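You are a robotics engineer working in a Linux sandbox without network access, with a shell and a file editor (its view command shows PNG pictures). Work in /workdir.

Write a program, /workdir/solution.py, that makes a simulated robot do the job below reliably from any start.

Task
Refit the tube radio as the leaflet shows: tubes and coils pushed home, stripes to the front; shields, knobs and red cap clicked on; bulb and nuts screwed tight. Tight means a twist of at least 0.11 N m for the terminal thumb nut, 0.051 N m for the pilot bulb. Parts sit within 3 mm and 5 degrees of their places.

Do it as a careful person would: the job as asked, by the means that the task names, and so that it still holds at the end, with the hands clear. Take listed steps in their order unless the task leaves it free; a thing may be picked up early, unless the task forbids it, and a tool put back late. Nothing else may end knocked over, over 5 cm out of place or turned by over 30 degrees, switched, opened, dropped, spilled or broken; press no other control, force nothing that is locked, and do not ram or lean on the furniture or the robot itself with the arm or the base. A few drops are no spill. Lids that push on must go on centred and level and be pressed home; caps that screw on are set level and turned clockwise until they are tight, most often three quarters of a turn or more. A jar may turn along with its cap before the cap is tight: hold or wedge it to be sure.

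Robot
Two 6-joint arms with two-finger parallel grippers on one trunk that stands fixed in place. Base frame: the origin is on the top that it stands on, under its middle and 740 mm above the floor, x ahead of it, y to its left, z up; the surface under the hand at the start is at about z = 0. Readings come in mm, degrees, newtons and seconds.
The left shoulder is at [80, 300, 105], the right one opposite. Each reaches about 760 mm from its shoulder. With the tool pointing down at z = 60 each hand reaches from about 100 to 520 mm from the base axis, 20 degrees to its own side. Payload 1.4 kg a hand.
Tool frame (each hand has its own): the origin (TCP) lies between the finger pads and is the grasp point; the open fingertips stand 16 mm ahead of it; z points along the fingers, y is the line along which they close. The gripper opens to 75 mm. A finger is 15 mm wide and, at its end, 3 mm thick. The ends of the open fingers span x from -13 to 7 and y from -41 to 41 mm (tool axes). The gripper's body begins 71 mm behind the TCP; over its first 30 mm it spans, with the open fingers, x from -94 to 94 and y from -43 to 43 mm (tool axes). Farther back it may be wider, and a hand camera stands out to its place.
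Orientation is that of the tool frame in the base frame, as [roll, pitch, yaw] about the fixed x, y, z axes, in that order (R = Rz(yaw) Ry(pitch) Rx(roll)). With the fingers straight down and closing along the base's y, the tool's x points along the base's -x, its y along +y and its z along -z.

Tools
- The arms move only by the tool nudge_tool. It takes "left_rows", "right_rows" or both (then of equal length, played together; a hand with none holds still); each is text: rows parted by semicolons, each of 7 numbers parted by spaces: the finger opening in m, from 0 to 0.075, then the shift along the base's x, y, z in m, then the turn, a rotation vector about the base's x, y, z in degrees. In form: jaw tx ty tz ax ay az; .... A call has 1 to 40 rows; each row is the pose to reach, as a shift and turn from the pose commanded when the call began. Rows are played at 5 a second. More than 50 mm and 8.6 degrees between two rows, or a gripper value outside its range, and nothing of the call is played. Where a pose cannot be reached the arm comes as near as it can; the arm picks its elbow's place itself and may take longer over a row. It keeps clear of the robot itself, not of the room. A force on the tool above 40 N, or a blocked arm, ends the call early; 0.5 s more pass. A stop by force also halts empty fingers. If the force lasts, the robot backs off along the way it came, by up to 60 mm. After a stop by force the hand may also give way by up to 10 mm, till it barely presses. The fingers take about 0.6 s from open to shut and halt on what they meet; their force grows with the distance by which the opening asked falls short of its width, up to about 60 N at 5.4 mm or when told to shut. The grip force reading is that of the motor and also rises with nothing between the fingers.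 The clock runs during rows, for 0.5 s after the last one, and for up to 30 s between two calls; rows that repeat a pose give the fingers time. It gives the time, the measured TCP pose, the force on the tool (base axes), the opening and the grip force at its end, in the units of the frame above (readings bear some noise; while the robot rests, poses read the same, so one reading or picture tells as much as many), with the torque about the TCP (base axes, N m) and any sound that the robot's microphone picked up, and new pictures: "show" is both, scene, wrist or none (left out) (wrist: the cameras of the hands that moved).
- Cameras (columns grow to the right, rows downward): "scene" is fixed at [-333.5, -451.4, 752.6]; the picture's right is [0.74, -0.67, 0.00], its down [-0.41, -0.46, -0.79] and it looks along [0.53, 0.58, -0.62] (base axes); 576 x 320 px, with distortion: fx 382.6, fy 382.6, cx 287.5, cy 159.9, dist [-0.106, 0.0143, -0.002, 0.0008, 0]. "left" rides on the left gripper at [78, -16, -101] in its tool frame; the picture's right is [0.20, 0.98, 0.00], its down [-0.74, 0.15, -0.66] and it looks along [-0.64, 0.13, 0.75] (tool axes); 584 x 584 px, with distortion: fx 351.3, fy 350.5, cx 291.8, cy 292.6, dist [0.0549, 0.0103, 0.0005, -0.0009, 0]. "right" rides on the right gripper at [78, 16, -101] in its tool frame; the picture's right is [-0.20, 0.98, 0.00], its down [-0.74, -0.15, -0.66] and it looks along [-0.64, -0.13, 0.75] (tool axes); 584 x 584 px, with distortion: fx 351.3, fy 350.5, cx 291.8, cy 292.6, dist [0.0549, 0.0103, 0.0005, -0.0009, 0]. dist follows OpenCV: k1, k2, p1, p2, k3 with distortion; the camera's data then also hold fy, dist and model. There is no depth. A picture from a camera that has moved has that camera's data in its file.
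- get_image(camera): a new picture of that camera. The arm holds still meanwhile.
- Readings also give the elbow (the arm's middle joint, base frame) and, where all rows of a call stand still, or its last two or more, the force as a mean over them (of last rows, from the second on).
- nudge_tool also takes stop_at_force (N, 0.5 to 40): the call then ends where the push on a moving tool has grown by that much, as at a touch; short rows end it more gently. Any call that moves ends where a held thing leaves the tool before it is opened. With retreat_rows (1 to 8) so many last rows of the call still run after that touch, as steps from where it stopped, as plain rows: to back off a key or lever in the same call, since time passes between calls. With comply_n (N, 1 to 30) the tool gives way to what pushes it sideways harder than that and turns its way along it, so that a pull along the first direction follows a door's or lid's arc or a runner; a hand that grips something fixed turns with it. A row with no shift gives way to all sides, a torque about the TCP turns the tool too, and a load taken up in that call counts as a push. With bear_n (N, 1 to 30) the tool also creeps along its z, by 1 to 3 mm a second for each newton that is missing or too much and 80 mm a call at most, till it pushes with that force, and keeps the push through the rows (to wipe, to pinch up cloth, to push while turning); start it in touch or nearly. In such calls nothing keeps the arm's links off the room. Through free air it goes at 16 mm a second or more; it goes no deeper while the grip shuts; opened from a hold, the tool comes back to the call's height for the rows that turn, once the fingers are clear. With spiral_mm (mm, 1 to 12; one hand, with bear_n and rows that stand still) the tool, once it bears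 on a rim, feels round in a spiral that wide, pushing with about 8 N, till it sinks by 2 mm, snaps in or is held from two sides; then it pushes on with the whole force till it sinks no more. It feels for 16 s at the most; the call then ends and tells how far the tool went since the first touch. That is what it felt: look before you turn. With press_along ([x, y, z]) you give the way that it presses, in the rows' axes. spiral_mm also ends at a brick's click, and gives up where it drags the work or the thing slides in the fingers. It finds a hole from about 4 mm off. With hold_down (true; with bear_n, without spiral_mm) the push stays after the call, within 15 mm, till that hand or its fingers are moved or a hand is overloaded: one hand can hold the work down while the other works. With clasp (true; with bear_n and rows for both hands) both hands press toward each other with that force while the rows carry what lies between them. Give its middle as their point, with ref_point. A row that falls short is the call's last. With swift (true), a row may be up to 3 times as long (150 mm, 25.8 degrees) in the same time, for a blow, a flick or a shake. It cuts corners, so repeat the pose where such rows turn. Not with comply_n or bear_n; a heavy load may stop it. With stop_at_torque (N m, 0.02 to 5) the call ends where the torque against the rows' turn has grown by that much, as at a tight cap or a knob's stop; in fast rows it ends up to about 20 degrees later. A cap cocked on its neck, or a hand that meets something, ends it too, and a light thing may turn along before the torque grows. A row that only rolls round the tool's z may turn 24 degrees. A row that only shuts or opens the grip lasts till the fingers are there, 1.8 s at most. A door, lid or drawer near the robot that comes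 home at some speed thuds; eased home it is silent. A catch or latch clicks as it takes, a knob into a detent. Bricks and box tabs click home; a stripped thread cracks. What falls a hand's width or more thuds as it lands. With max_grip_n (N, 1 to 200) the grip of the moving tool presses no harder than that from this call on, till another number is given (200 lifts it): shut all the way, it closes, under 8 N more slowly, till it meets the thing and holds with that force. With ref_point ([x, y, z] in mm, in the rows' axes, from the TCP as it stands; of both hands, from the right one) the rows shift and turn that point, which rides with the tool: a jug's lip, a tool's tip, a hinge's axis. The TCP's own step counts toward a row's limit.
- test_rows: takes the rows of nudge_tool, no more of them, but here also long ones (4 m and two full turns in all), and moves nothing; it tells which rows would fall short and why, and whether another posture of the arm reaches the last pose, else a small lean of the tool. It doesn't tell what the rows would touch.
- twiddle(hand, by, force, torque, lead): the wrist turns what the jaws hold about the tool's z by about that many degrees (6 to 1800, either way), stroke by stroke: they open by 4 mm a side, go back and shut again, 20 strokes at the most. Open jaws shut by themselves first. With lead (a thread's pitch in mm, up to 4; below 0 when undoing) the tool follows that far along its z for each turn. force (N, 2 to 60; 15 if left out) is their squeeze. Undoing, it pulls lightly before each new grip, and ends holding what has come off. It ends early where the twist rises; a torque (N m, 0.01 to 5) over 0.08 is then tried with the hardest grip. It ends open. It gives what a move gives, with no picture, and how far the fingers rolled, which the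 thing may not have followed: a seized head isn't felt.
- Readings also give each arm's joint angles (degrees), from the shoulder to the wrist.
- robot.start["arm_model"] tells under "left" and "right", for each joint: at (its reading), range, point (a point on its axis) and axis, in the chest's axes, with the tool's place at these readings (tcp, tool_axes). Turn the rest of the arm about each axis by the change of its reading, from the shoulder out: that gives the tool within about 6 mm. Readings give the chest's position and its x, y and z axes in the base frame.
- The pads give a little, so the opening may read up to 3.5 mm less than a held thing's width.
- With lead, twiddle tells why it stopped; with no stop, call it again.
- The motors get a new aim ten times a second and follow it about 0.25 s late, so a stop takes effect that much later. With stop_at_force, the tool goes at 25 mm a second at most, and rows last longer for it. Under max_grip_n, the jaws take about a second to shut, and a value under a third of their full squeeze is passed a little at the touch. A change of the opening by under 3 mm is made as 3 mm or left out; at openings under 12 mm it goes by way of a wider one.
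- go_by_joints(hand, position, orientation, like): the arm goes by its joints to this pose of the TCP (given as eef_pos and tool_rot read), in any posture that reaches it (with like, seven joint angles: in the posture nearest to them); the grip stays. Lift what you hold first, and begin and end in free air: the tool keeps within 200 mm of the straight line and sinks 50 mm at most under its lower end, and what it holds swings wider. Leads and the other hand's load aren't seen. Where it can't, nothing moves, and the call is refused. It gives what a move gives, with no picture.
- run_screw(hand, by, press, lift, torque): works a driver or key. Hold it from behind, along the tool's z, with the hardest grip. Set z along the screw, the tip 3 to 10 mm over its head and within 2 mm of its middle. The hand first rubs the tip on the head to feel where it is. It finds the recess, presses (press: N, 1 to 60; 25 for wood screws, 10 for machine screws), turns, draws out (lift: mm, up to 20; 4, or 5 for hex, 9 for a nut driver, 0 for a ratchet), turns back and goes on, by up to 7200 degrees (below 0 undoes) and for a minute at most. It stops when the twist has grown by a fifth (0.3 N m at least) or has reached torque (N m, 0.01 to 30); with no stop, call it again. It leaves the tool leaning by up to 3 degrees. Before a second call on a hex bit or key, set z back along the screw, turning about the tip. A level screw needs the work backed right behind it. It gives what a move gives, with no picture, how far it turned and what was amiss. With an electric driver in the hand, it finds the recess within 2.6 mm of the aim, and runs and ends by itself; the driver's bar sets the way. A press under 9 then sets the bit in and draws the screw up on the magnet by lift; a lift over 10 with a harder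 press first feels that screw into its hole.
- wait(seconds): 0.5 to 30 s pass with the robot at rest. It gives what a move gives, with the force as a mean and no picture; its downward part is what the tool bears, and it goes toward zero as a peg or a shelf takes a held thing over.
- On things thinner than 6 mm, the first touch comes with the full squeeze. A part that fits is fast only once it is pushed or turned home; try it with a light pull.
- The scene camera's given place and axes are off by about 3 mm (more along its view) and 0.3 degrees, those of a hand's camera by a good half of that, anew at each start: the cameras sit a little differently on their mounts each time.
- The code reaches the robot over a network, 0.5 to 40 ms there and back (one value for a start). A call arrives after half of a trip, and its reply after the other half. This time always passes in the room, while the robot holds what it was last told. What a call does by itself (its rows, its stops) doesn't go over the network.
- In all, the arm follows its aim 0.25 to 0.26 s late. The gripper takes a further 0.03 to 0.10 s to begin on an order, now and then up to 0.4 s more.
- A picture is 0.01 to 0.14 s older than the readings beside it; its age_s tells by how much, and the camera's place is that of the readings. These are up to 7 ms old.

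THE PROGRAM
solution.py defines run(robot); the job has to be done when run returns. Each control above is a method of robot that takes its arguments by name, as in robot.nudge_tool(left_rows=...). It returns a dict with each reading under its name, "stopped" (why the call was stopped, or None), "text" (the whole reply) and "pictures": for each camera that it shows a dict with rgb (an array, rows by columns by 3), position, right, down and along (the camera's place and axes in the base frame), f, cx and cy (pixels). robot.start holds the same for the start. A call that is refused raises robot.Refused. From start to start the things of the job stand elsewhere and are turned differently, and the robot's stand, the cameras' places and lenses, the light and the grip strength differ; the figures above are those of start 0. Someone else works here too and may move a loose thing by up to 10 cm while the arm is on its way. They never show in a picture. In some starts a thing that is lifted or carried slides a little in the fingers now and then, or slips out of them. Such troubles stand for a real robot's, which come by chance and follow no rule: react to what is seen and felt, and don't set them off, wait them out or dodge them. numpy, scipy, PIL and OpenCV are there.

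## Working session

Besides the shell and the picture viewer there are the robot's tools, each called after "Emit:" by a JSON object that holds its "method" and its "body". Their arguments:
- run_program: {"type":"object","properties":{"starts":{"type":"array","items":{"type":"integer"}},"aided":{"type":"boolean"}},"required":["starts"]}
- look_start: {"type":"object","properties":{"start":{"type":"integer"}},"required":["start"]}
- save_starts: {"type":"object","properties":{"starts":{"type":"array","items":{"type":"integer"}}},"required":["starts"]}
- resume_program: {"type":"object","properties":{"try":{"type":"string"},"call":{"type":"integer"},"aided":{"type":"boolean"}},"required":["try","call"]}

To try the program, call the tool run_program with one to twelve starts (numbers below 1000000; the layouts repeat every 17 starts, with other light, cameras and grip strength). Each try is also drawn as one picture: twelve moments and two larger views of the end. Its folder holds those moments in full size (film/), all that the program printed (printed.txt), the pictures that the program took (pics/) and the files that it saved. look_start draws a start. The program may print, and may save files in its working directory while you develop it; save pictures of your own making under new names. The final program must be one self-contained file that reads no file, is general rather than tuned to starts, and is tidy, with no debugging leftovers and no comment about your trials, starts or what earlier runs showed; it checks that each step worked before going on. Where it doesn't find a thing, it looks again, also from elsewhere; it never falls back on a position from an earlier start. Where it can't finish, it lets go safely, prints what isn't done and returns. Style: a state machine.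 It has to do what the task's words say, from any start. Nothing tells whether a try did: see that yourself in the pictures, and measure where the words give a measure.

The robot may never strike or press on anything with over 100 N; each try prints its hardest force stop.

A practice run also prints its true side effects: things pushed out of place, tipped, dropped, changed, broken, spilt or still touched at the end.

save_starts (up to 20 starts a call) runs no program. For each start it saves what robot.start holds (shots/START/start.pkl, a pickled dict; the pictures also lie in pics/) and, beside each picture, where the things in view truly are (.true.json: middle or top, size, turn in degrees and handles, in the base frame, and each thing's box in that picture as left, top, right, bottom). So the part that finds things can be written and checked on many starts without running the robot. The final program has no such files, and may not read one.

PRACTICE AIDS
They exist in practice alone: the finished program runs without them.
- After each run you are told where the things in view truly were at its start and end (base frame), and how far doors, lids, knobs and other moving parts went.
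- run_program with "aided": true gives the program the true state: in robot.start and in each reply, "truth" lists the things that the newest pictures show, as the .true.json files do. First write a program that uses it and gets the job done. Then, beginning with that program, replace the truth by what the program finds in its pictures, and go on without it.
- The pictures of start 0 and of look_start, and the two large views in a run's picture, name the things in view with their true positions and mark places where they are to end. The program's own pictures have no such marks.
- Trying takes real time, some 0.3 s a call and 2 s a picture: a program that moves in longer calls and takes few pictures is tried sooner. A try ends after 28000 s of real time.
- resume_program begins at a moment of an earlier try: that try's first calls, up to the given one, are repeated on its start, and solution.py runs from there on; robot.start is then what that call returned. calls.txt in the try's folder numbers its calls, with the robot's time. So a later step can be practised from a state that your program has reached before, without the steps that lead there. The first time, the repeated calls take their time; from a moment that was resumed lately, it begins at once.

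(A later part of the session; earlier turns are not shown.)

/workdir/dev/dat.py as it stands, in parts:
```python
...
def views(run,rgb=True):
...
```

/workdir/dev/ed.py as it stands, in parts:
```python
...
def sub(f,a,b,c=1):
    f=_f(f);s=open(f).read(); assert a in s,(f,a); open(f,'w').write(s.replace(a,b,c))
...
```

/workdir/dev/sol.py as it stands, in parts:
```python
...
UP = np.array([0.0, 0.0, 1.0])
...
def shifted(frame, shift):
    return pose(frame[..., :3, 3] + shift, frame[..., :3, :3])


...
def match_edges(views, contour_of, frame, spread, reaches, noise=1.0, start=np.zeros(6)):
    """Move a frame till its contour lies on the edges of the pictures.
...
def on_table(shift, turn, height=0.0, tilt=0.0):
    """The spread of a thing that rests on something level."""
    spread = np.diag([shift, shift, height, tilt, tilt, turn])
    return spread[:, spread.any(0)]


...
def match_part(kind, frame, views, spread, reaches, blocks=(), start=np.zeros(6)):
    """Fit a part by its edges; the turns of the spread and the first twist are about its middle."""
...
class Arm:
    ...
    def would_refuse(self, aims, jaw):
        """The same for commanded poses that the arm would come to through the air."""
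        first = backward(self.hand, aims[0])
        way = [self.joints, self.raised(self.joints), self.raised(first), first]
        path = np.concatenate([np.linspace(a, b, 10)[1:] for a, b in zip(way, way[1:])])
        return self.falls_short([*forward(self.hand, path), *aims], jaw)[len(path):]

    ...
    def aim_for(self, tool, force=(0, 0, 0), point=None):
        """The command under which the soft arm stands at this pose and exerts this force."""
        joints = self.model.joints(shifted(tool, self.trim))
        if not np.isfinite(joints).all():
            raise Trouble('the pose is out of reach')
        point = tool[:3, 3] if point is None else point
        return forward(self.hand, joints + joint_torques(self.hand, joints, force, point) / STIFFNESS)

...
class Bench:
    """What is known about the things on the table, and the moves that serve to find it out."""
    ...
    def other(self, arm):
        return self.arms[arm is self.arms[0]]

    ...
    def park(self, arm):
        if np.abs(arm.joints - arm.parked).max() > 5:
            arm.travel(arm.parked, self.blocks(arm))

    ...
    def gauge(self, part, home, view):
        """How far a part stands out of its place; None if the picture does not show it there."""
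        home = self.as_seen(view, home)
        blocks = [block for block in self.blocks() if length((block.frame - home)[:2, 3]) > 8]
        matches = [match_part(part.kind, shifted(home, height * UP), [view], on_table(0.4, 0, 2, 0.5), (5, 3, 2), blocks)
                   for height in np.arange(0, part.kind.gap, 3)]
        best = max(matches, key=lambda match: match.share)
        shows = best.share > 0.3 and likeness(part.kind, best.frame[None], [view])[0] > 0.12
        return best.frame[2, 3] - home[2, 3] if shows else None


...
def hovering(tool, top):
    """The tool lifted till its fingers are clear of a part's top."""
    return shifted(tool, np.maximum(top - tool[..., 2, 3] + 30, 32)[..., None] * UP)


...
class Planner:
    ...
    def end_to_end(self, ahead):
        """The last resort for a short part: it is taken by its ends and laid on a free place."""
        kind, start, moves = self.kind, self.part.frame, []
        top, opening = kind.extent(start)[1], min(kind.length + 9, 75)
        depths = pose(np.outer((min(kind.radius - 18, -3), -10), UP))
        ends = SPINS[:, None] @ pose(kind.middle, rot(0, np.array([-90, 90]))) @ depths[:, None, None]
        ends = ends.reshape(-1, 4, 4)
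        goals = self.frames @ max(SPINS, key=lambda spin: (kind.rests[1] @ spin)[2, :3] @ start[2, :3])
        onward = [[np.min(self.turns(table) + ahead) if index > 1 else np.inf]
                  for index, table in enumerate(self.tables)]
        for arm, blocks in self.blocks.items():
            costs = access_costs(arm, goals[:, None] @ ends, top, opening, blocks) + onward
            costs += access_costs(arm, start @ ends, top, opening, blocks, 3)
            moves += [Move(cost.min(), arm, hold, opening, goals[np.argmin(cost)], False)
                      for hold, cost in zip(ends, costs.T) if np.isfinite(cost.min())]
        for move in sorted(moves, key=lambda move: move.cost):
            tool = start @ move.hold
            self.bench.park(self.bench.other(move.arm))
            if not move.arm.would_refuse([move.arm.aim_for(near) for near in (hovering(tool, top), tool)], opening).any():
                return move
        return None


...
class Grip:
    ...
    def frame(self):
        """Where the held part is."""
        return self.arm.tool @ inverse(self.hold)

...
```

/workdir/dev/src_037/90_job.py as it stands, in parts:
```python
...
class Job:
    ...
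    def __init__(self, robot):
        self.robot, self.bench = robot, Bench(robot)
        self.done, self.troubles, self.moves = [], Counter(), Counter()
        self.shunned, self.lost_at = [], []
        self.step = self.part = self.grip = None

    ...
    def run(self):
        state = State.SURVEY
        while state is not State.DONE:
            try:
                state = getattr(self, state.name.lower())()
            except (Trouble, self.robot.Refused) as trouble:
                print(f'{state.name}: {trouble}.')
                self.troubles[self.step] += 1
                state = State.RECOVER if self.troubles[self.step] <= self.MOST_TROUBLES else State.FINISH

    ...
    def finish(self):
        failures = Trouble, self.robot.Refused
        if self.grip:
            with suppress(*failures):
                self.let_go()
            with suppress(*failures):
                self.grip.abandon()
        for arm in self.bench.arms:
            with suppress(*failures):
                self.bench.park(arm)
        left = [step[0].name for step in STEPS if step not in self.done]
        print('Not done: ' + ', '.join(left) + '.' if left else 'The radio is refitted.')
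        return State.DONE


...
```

```bash
cd /workdir; cat src/40_vision.py src/42_plate.py src/44_finding.py
```

```text
# ---------------------------------------------------------------------------------- pictures

def camera_pose(data):
    axes = np.array([data['right'], data['down'], data['along']], float).T
    return pose(data['position'], Rotation.from_matrix(axes).as_matrix())


def white_balance(pictures):
    """Gains that give the table its usual green in one camera's pictures."""
    pixels = np.concatenate([rgb[::4, ::4].reshape(-1, 3) for rgb in pictures]).astype(float)
    red, green, blue = pixels.T
    table = (green ** 2 > 1.3 * red * blue) & (green > np.maximum(red, blue)) & (green > 50)
    return TABLE_GREEN / np.median(pixels[table], 0) if table.sum() > 200 else np.ones(3)


class View:
    """A picture of a hand camera, with the colour classes of all that the hand leaves free."""

    def __init__(self, data, model, joints, width, gains):
        self.model, self.joints, self.width = model, joints, width
        self.focus, self.centre = np.array([data['f'], data['fy']]), np.array([data['cx'], data['cy']])
        self.distortion, self.rgb = data['dist'], data['rgb']
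        self.place()
        self.classify(gains)

    def place(self):
        self.camera = self.model.tool(self.joints) @ self.model.mount()
        self.eye = self.camera[:3, 3]

    def classify(self, gains):
        smooth = cv2.GaussianBlur(self.rgb.astype(np.float32), (0, 0), 0.7) * np.float32(gains)
        hsv = cv2.cvtColor(smooth, cv2.COLOR_RGB2HSV)
        hsv[..., 0] = (hsv[..., 0] + 60) % 360 - 60
        self.classes = np.full(hsv.shape[:2], bits('any'), np.uint16)
        for name, ranges in COLOURS.items():
            self.classes[cv2.inRange(hsv, *np.array(ranges, float).T.copy()) > 0] |= bits(name)
        hulls = [list(itertools.product((-95, 10), (-70, 70), (-90, -58)))]
        for side in (-1, 1):
            hulls.append([(x, side * (self.width / 2 + y), depth) for depth in (16, -22, -38, -52, -68)
                          for x in finger_section(depth)[:2] for y in (0, finger_section(depth)[2])])
        for hull in hulls:
            seen = placed(inverse(self.model.mount()), hull)
            corners = cv2.convexHull(np.int32(seen[:, :2] / seen[:, 2:] * self.focus + self.centre))
            cv2.fillConvexPoly(self.classes, corners, 0)
            cv2.polylines(self.classes, [corners], True, 0, 5)

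    def project(self, points):
        seen = (points - self.eye) @ self.camera[:3, :3]
        flat = np.clip(seen[..., :2] / np.maximum(seen[..., 2:], 1e-3), -2, 2)
        square = np.sum(flat ** 2, -1, keepdims=True)
        k1, k2, p1, p2 = self.distortion[:4]
        scale = 1 + square * (k1 + k2 * square) + 2 * flat @ [[p2], [p1]]
        return (flat * scale + square * (p2, p1)) * self.focus + self.centre

    def classes_at(self, pixels):
        """Zero where a pixel is outside the picture or shows the hand."""
        column, row = np.moveaxis(np.rint(pixels).astype(int), -1, 0)
        rows, columns = self.classes.shape
        inside = (row >= 0) & (row < rows) & (column >= 0) & (column < columns)
        return self.classes[row * inside, column * inside] * inside

    def sees(self, points, blocks):
        seen = self.classes_at(self.project(points)) > 0
        seen[seen] = in_sight(points[seen], self.eye, blocks)
        return seen

    def edges(self, frame, contour, reach):
        """Seek the edge across each contour point, up to reach pixels away.

        Gives how each point moves with a twist of the frame and with the contour's growth, how
        far off its edge is, and how sure that edge is.
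        """
        points, tangents, outward, inner, outer = contour
        points = placed(frame, points)
        pixels = self.project(points)
        slope = np.stack([self.project(points + step) - pixels for step in np.eye(3) / 100], -1) * 100
        normal = unit(turned(slope @ frame[:3, :3], tangents))[:, ::-1] * (1, -1)
        normal *= np.sign(np.sum(normal * turned(slope @ frame[:3, :3], outward), -1))[:, None]
        offsets = np.arange(-reach - 2.5, reach + 2.6, 0.5)
        across = np.float32(pixels[:, None] + offsets[:, None] * normal[:, None])
        colours = cv2.remap(self.rgb, across, None, cv2.INTER_CUBIC).astype(float)
        classes = self.classes_at(across)
        step = length(colours[:, 7:-3] + colours[:, 6:-4] - colours[:, 4:-6] - colours[:, 3:-7])
        before, after = classes[:, :-10], classes[:, 10:]
        fits = (before & inner[:, None] > 0) * 0.7 + 0.3
        fits *= ((after & outer[:, None] > 0) & (after & inner[:, None] == 0)) * 0.5 + 0.5
        peaks = (step >= np.roll(step, 1, 1)) & (step >= np.roll(step, -1, 1))
        peaks[:, [0, -1]] = False
        sure = peaks * fits * step / (step + 30) * (before > 0) * (after > 0)
        best = np.argmax(sure * (1 - 0.3 * np.abs(offsets[5:-5]) / reach), 1)
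        low, top, high = (step[np.arange(len(best)), (best + i) % step.shape[1]] for i in (-1, 0, 1))
        miss = offsets[best + 5] + 0.25 * (high - low) / np.maximum(2 * top - high - low, 1e-3)
        shift, lever = np.einsum('ni,nij->nj', normal, slope), points - frame[:3, 3]
        change = np.c_[shift, np.radians(np.cross(lever, shift)), np.sum(lever * shift, 1)]
        seen = (classes[:, len(offsets) // 2 - 5] > 0) & (classes[:, len(offsets) // 2 + 5] > 0)
        return change[seen], miss[seen], sure[np.arange(len(best)), best][seen]


def in_sight(points, eyes, blocks):
    """Whether no block stands between points and eyes."""
    shares = np.linspace(0.14, 0.9, 24 if blocks else 1)[:, None] ** 2
    rays = points[..., None, :] + (eyes - points)[..., None, :] * shares
    return clearance(np.insert(rays, 3, 0, -1), blocks, 0.1) > 0


@dataclass
class Match:
    frame: np.ndarray
    covariance: np.ndarray
    found: float  # contour points that have their edge
    share: float  # ... as a share of those in view


def match_edges(views, contour_of, frame, spread, reaches, noise=1.0, start=np.zeros(6)):
    """Move a frame till its contour lies on the edges of the pictures.

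    The columns of spread are the twists by which the frame may be off, one deviation each.
    The contour's size may be a little off too, and blur may swell it.
    """
    spread = np.c_[spread, np.zeros((6, 2))]
    state = np.linalg.lstsq(spread, start, rcond=None)[0]
    for reach in reaches:
        now = twisted(frame, spread @ state)
        contours = [(view, contour_of(now, view)) for view in views]
        edges = [view.edges(now, contour, reach) for view, contour in contours if len(contour[0])]
        if not edges:
            return Match(frame, spread @ spread.T, 0, 0)
        change, miss, sure = (np.concatenate(column) for column in zip(*edges))
        change = np.c_[change[:, :6] @ spread[:, :-2], 0.012 * change[:, 6], np.full(len(miss), 0.5)]
        step, state[-2:] = np.zeros_like(state), 0
        for scale in np.geomspace(reach, max(0.9, reach / 4), 5):
            weight = sure / (1 + ((miss - change @ step) / scale) ** 2) ** 2 / noise ** 2
            normal = change.T * weight @ change + np.eye(len(state))
            step = np.linalg.solve(normal, change.T @ (weight * miss) - state)
        state = state + step
    found = np.sum(np.minimum(1, 2.5 * sure) * (np.abs(miss - change @ step) < 1.2))
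    return Match(twisted(frame, spread @ state), spread @ np.linalg.solve(normal, spread.T),
                 found, found / max(len(miss), 1))


def agreement(view, points, colours):
    """For each point: 1 if it shows one of its colours, -1 if another, 0 if it is not seen."""
    classes = view.classes_at(view.project(points))
    return (classes & colours > 0) * 2.0 - (classes > 0)


def search(score, frame, spread, rounds=4, count=600):
    """The best of many random frames round the given one, closing in round by round."""
    random = np.random.default_rng(0)
    best = np.zeros(spread.shape[1])
    for scale in 1.3 * 0.55 ** np.arange(rounds):
        states = best + scale * random.normal(size=(count, len(best))) * (np.arange(count) > 0)[:, None]
        twists = states @ spread.T
        frames = pose(frame[:3, 3] + twists[:, :3], from_rotvec(twists[:, 3:]) @ frame[:3, :3])
        scores = score(frames) - 0.002 * np.sum(states ** 2, 1)
        best = states[np.argmax(scores)]
    return twisted(frame, spread @ best)
# ------------------------------------------------------------------ the print on the chassis

DISCS = (('red', -4, 140), ('dark', -4, 70), ('yellow', -4, 0), ('dark', -4, -70),
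         ('blue', -4, -140), ('brown', 64, 130), ('brown', 64, 55), ('white', 64, -25))


@lru_cache(None)
def plate_contour():
    contours = []
    for colour, x, y in DISCS:
        if colour != 'dark':
            contours.append(circle(21.3, 0, colour, 'grey', 60, (x, y)))
        arrow = np.array([(x - 22.2, y, 0), (x - 28.2, y + 3.5, 0), (x - 28.2, y - 3.5, 0)])
        contours += [stroke(a, b, a + b - 2 * arrow.mean(0), 'white', 'grey', 3)
                     for a, b in zip(arrow, np.roll(arrow, 1, 0))]
    return joined(contours)


def plate_score(views, frames):
    """How well the coloured discs are where these frames of the chassis would have them."""
    spots = np.concatenate([ring(13, 0, np.arange(0, 360, 90)) + (x, y, 0) for _, x, y in DISCS])
    colours = np.repeat([bits(colour) for colour, _, _ in DISCS], 4)
    points = spots @ np.swapaxes(frames[:, :3, :3], 1, 2) + frames[:, None, :3, 3]
    return sum(np.maximum(agreement(view, points, colours), -0.3).mean(1) for view in views)


def find_chassis(views):
    x, y, yaw = np.mgrid[180:520:12, -500:500:12, -24:25:8].reshape(3, -1)
    frames = pose(np.c_[x, y, np.full(len(x), PLATE_HEIGHT)], rot(2, yaw))
    scores = np.max([plate_score([view], frames) for view in views], 0) - np.abs(yaw) / 100
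    return frames[np.argmax(scores)] if scores.max() > 0.25 else None


def match_plate(view, chassis, blocks):
    """Where the camera must be, to judge by the plate's print."""
    spread = np.linalg.cholesky(view.model.doubt(view.joints))
    plate = inverse(view.camera) @ chassis
    contour = plate_contour()
    points, tangents, outward, *colours = only(
        contour, in_sight(placed(chassis, contour[0]), view.eye, blocks))
    contour = (placed(plate, points), tangents @ plate[:3, :3].T, outward @ plate[:3, :3].T, *colours)
    start, reaches = np.zeros(6), (5, 3, 2)
    if length(length(spread) * [1, 1, 1, 4, 4, 4]) > 2.5:
        rough = search(lambda frames: plate_score([view], frames @ plate), view.camera, spread, 5, 1500)
        start, reaches = twist_between(view.camera, rough), (20, 12, 8) + reaches
    match = match_edges([view], lambda *_: contour, view.camera, spread * 3, reaches, start=start)
    match.frame = view.camera @ inverse(match.frame) @ view.camera
    return match


def learn_from_plate(view, chassis, blocks):
    """Improve an arm's calibration by one picture of the plate, if enough of it shows."""
    match = match_plate(view, chassis, blocks)
    if match.found > 60 and match.share > 0.6:
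        view.model.learn(view.joints, match.frame, match.covariance)
        view.place()


def table_walls(views, margin):
    """Blocks that begin a margin beyond the green table, and one behind the robot."""
    x, y = np.arange(0, 1200, 10), np.arange(-1400, 1400, 10)
    spots = np.stack(np.broadcast_arrays(x[:, None], y, 0), -1)
    green = sum(np.maximum(agreement(view, spots, bits('table')), -0.5) for view in views) > 0
    green = ndimage.label(ndimage.binary_opening(green, np.ones((3, 3))))[0]
    sizes = np.bincount(green.ravel())
    green = (green > 0) & (sizes[green] > 250)
    back, (right, left) = x[green.sum(1) > 8][-1], y[green.sum(0) > 8][[0, -1]]
    return [Block(pose(), (back + margin, -2000, -500), (2000, 2000, 1500)),
            Block(pose(), (120, max(left + margin, 420), -500), (2000, 2000, 1500)),
            Block(pose(), (120, -2000, -500), (2000, min(right - margin, -420), 1500)),
            Block(pose(), (-2000, -2000, -500), (-60, 2000, 200))]
# ------------------------------------------------------------------ finding things in pictures

def on_table(shift, turn, height=0.0, tilt=0.0):
    """The spread of a thing that rests on something level."""
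    spread = np.diag([shift, shift, height, tilt, tilt, turn])
    return spread[:, spread.any(0)]


def spotted(frames, points):
    """The same points in each of many frames."""
    return points @ np.swapaxes(frames[:, :3, :3], 1, 2) + frames[:, None, :3, 3]


def find_leaflet(views, chassis):
    """The block taken by the sheet that leans back behind the chassis; None if it does not show."""
    def sheet(y, up):
        return np.stack(np.broadcast_arrays(0.45 * up, y, 0.89 * up), -1).reshape(-1, 3)

    along, up, ends = np.linspace(-195, 195, 9), np.arange(15, 150, 25), np.array([[-1], [1]])
    paper = np.r_[sheet(along, 10), sheet(ends * 200, up)]
    table = np.r_[sheet(along, 0) - (10, 0, 0), sheet(ends * 222, up)]
    colours = np.repeat([bits(LIGHT), bits('table wood')], [len(paper), len(table)])
    behind = placed(chassis, sheet(1.5 * along, 60) + (180, 0, -PLATE_HEIGHT))
    blocks = chassis_blocks(chassis)[:2]
    views = sorted(views, key=lambda view: -view.sees(behind, blocks).sum() / length(view.eye - behind[4]))[:12]

    def score(frames):
        points = spotted(frames, np.r_[paper, table])
        return np.tanh(sum(agreement(view, points, colours) * view.sees(points, blocks) for view in views) / 3).mean(1)

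    def contour(frame, view):
        edges = joined([stroke(*sheet(ends * 210, 0), -UP, LIGHT, 'table', 60)]
                       + [stroke(*sheet(y, np.array([0, 280])), (0, y, 0), LIGHT, 'any', 30) for y in (-210, 210)])
        return only(edges, in_sight(placed(frame, edges[0]), view.eye, blocks))

    frames = np.array([search(score, chassis @ pose((x, 0, -PLATE_HEIGHT)), on_table(1, 1) * (15, 70, 5), 5, 200)
                       for x in (125, 160, 195, 230)])
    scores = score(frames)
    if scores.max() < 0.3:
        return None
    frame = match_edges(views, contour, frames[np.argmax(scores)], on_table(8, 2), (10, 6, 4), 4).frame
    return Block(frame @ pose(axes=rot(1, 26)), (-2, -213, 0), (150, 213, 300))


def colour_share(views, points, colours, far=700, blocks=()):
    """The share of the pictures in which each point has one of its colours; NaN if none shows it."""
    votes, seen = np.zeros((2, *points.shape[:-1]))
    for view in views:
        weight = np.maximum(1 - length(points - view.eye) / far, 0) ** 2
        classes = view.classes_at(view.project(points))
        if blocks:
            classes *= view.sees(points, blocks)
        votes += weight * (classes & colours > 0)
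        seen += weight * (classes > 0)
    return votes / np.where(seen > 0.03, seen, np.nan)


def table_grid(walls, step, place=(0, 0), radius=np.inf):
    back, left, right = (wall.frame[i, 3] + sign * (wall.half[i] + 45)
                         for wall, i, sign in zip(walls, (0, 1, 1), (-1, -1, 1)))
    low, high = np.clip(np.add.outer((-radius, radius), place[:2]), (-20, right), (back, left))
    return np.dstack(np.mgrid[low[0]:high[0] + 2 * step:step, low[1]:high[1] + 2 * step:step, :1])


def boxes_round(mask, grid, least, height):
    """A block over each patch of a mask that covers at least so many square mm."""
    labels, count = ndimage.label(mask)
    step, blocks = grid[1, 0, 0] - grid[0, 0, 0], []
    for patch in (grid[labels == label + 1] for label in range(count)):
        if len(patch) * step ** 2 >= least:
            middle, size, turn = cv2.minAreaRect(np.float32(patch[:, :2]))
            half = (np.array(size) + step) / 2
            blocks.append(Block(pose((*middle, 0), rot(2, turn)), (*-half, 0), (*half, height)))
    return blocks


def find_holders(views, walls):
    grid = table_grid(walls, 4)
    wood = colour_share(views, grid + HOLDER_HEIGHT * UP, bits('wood')) > 0.4
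    wood = ndimage.binary_closing(ndimage.binary_opening(wood), iterations=4)
    wood &= colour_share(views, grid + HOLDER_HEIGHT * UP, bits('table')) < 0.25
    return boxes_round(ndimage.binary_opening(ndimage.binary_fill_holes(wood), np.ones((2, 2))),
                       grid, 4000, HOLDER_HEIGHT)


def find_clutter(views, walls, blocks):
    """Blocks over all else that is tall and covers a good piece of the table."""
    grid = table_grid(walls, 8)
    low = colour_share(views, grid, bits('table'), 1000) < 0.45
    low[low] = gaps_at(grid[low], blocks) > 20
    tall = low.copy()
    for height, most in ((0, 0.45), (60, 0.85)):
        tall[tall] = colour_share(views, grid[tall] + height * UP, bits('table'), 1000, blocks) < most
    broad = ndimage.binary_opening(tall, np.hypot(*np.ogrid[-3:4, -3:4]) < 3.3)
    tall = ndimage.binary_dilation(broad, iterations=6, mask=low)
    return boxes_round(ndimage.binary_dilation(tall, iterations=3), grid, 1500, 195)


def best_views(views, point, size, blocks, count=4):
    """Near pictures that show a point and its surroundings, from differing directions."""
    around = point + np.r_[ring(size, 0, np.arange(0, 360, 90)), [(0, 0, 0), (0, 0, size)]]
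    views = [view for view in views if length(view.eye - point) < 560 and view.classes_at(view.project(point))]
    worth = np.array([view.sees(around, blocks).mean() ** 3 * 300 / length(view.eye - point) for view in views])
    rays, chosen = unit(np.reshape([view.eye for view in views], (-1, 3)) - point), []
    while len(chosen) < count and worth.max(initial=0) > 0.15:
        best = np.argmax(worth)
        chosen.append(views[best])
        worth *= np.minimum(angle_between(rays, rays[best]) / 35, 1)
    return chosen


def likeness(kind, frames, views):
    """From 0 to 1: how well the colours in and round each frame suit a part of this kind."""
    points, normals, colours, weights = kind.looks(frames[-1]).skin
    points, normals = spotted(frames, points), normals @ np.swapaxes(frames[:, :3, :3], 1, 2)
    sums = np.zeros((4, len(frames)))
    for view in views:
        facing = np.sum(normals * unit(view.eye - points), -1)
        inside, outside = (view.classes_at(view.project(points + reach * normals))
                           for reach in (0, 2.5 + kind.radius / 6))
        face = weights * np.maximum(facing - 0.15, 0) * (inside > 0)
        rim = weights * np.maximum(0.4 - np.abs(facing), 0) * (outside > 0)
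        apart = 0.5 * (outside & colours == 0) + 0.5 * (outside & bits('table wood') > 0)
        sums += [terms.sum(1) for terms in (face * (inside & colours > 0), face, rim * apart, rim)]
    sums[1::2] += weights.sum() * np.array([[0.01], [0.002]])
    return sums[0] / sums[1] * (0.2 + 0.8 * sums[2] / sums[3])


def match_part(kind, frame, views, spread, reaches, blocks=(), start=np.zeros(6)):
    """Fit a part by its edges; the turns of the spread and the first twist are about its middle."""
    def contour(centred, view):
        points, *rest = kind.looks(frame).contour(placed(inverse(centred), view.eye) + kind.middle)
        points = points - kind.middle
        return only((points, *rest), in_sight(placed(centred, points), view.eye, blocks))
    match = match_edges(views, contour, frame @ pose(kind.middle), spread, reaches, start=start)
    match.frame = match.frame @ pose(-kind.middle)
    return match


def find_stripe(kind, frame, views, blocks):
    """The frame turned so that its stripe is where the pictures show or hide it, and whether
    it shows."""
    colours, top = kind.stripe
    radius, angles = kind.corners[1, 0], np.arange(180, 540)
    points = placed(frame, ring(radius, np.linspace(3, top - 2, 7)[:, None], angles))
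    normals = ring(1, 0, angles) @ frame[:3, :3].T
    width = int(np.degrees(4 / radius))
    contrast, seen = np.zeros((2, 360))
    for view in views:
        facing = np.median(np.sum(normals * unit(view.eye - points), -1) * view.sees(points, blocks), 0)
        green = cv2.remap(view.rgb[..., 1], np.float32(view.project(points)), None, cv2.INTER_LINEAR)
        shade = ndimage.uniform_filter1d(np.log(green + 8.0), width // 2 | 1, mode='wrap')
        shade *= 1 if colours == LIGHT else -1
        flanks = np.maximum(np.roll(shade, width, 1), np.roll(shade, -width, 1))
        contrast = np.maximum(contrast, np.median(shade - flanks, 0) * (facing > 0.35))
        seen += facing > 0.5
    if contrast.max() < 0.3:
        hidden = np.argmin(ndimage.gaussian_filter1d(seen, 40, mode='wrap'))
        return frame @ pose(axes=rot(2, hidden * (seen[0] > 0))), False
    frame = frame @ pose(axes=rot(2, np.argmax(contrast)))
    sides = joined([stroke((-radius, y, 1), (-radius, y, top - 1), (0, y, 0), colours, 'any', 10) for y in (-2, 2)])
    return match_edges(views[-1:], lambda *_: sides, frame, np.r_[0, 0, 0, 2 * frame[:3, 2]][:, None], (3, 2)).frame, True


def sureness(kind, frame, views, blocks):
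    """From 0 to 1: how well a part in this frame suits the pictures' colours and edges."""
    edges = [match_part(kind, frame, [view], on_table(1.5, 1, 1), (4, 2), blocks).share for view in views]
    return np.sqrt(likeness(kind, frame[None], views)[0]) * np.mean(edges)


def closer_fit(kind, frame, views, blocks, shift):
    """The best frame near the given one for a part at rest."""
    back, lying = pose(-kind.middle), abs(frame[2, 2]) < 0.7
    frame = search(lambda frames: likeness(kind, frames @ back, views), frame @ pose(kind.middle),
                   on_table(shift, 10 * lying), 3, 40) @ back
    reaches = (13, 9, 6, 3) if lying and kind.length > 50 else (6, 3)
    return match_part(kind, frame, views, on_table(3, 5 * lying), reaches, blocks).frame


def find_mast(views, frame, blocks):
    views = best_views(views, placed(frame, (40, 0, 30)), 30, blocks)
    return closer_fit(MAST_FOOT, frame, views, blocks, 8) if views else frame


def usualness(kind, frames):
    """Parts are seldom upside down, and tubes seldom lie."""
    return np.where(frames[..., 2, 2] < (0.7 if kind.glass else -0.7), 0.7, 1)


def has_room(kind, frames, blocks):
    return clearance(moved_spheres(frames, kind.spheres()[bool(kind.pins):]), blocks) > -12


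def covered_spots(views, grid, holders, height):
    """The grid laid over the table and the holders; NaN where nothing shows this high over them."""
    spots, ground = grid.astype(float), np.full(grid.shape[:2], bits('table'))
    for holder in holders:
        over = holder.distance(grid + UP) < 0
        spots[over, 2], ground[over] = HOLDER_HEIGHT, bits('table wood')
    return np.where(colour_share(views, spots + height * UP, ground)[..., None] < 0.55, spots, np.nan)


def guesses(kinds, views, spots, blocks):
    """Rough frames of parts that rest on a grid of spots 4 mm apart."""
    covered = np.isfinite(spots[..., 0])
    covered[covered] = gaps_at(spots[covered] + 7 * UP, blocks) > 4
    depth = ndimage.distance_transform_edt(covered) * 4 * bool(kinds)
    cells = np.argwhere(depth > 5)
    for tile in np.unique(cells // 12, axis=0):
        inside = cells[(cells // 12 == tile).all(1)]
        places, depths = spots[tuple(inside.T)], depth[tuple(inside.T)]
        seeing = best_views(views, places[np.argmax(depths)] + 15 * UP, 14, blocks)
        for kind in kinds if seeing else ():
            tried = places[(inside % (1 + (kind.radius > 10)) == 0).all(1) & (depths > kind.radius / 3)]
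            upright, lying, inverted = kind.rests
            sunk = tried - kind.pins * UP * (tried[:, 2:] == HOLDER_HEIGHT)
            for frames in (pose(sunk) @ upright, pose(tried)[:, None] @ [inverted, *SPINS[::3] @ lying]):
                frames = frames.reshape(-1, 4, 4)
                middles = spotted(frames, kind.middle[None])[:, 0]
                frames = frames[colour_share(seeing, middles, np.bitwise_or.reduce(kind.colours)) > 0.2]
                frames = frames[has_room(kind, frames, blocks)]
                if len(frames):
                    scores = likeness(kind, frames, seeing) * usualness(kind, frames)
                    yield Part(kind, frames[np.argmax(scores)], scores.max())


def refined(part, views, blocks):
    """A part fitted anew to the pictures; a lying one or a shield is tried both ways round."""
    kind, seeing = part.kind, best_views(views, part.middle, part.kind.radius, blocks)
    axis = UP if part.lying else np.array([1, 0, 0])
    for turn in (0, 180)[:bool(seeing) * (1 + (part.lying or kind is SHIELD))]:
        start = twisted(part.frame @ pose(kind.middle), np.r_[0, 0, 0, turn * axis]) @ pose(-kind.middle)
        found = closer_fit(kind, start, seeing, blocks, kind.radius / 4)
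        judges = best_views(seeing, placed(found, kind.middle), kind.radius, blocks)
        if judges and has_room(kind, found, blocks):
            trust = usualness(kind, found) * (1 - 0.25 / len(judges) ** 2)
            yield Part(kind, found, trust * sureness(kind, found, judges, blocks))


def sightings(kinds, views, spots, blocks):
    """Likely parts of these kinds; several may claim the same place."""
    rough = sorted(guesses(kinds, views, spots, blocks), key=lambda guess: -guess.sureness)
    for kind in kinds:
        for guess in [guess for guess in rough if guess.kind is kind and guess.sureness > 0.15][:30]:
            yield from refined(guess, views, blocks)
```

```bash
cd /workdir/dev; python - <<'E'
from ed import *
sub(44,"""    return match_edges(views[-1:], lambda *_: sides, frame, np.r_[0, 0, 0, 2 * frame[:3, 2]][:, None], (3, 2)).frame, True
""","""    spread = np.r_[0, 0, 0, 2 * frame[:3, 2]][:, None]
    return match_edges(views[-1:], lambda *_: sides, frame, spread, (3, 2)).frame, True
""")
sub(65,"""        matches = [match_part(part.kind, shifted(home, height * UP), [view], on_table(0.4, 0, 2, 0.5), (5, 3, 2), blocks)
""","""        spread = on_table(0.4, 0, 2, 0.5)
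        matches = [match_part(part.kind, shifted(home, height * UP), [view], spread, (5, 3, 2), blocks)
""")
sub(70,"""            tool = start @ move.hold
            self.bench.park(self.bench.other(move.arm))
            if not move.arm.would_refuse([move.arm.aim_for(near) for near in (hovering(tool, top), tool)], opening).any():
""","""            arm, tool = move.arm, start @ move.hold
            self.bench.park(self.bench.other(arm))
            if not arm.would_refuse([arm.aim_for(near) for near in (hovering(tool, top), tool)], opening).any():
""")
sub(90,"""        self.robot, self.bench = robot, Bench(robot)
""","""        self.bench = Bench(robot)
        self.failures = Trouble, robot.Refused, ValueError, IndexError  # the last two: a fit without data
""")
sub(90,"except (Trouble, self.robot.Refused) as trouble:","except self.failures as trouble:")
sub(90,"""        failures = Trouble, self.robot.Refused
""","")
sub(90,"suppress(*failures)","suppress(*self.failures)",5)
E
grep -n "self.robot" ../src/90_job.py hook.py kk.py hook3.py; python build.py final; rm -rf src_037; cp -r ../src src_037; cd ..; python -c "import solution"
```

```text
(no output)
```

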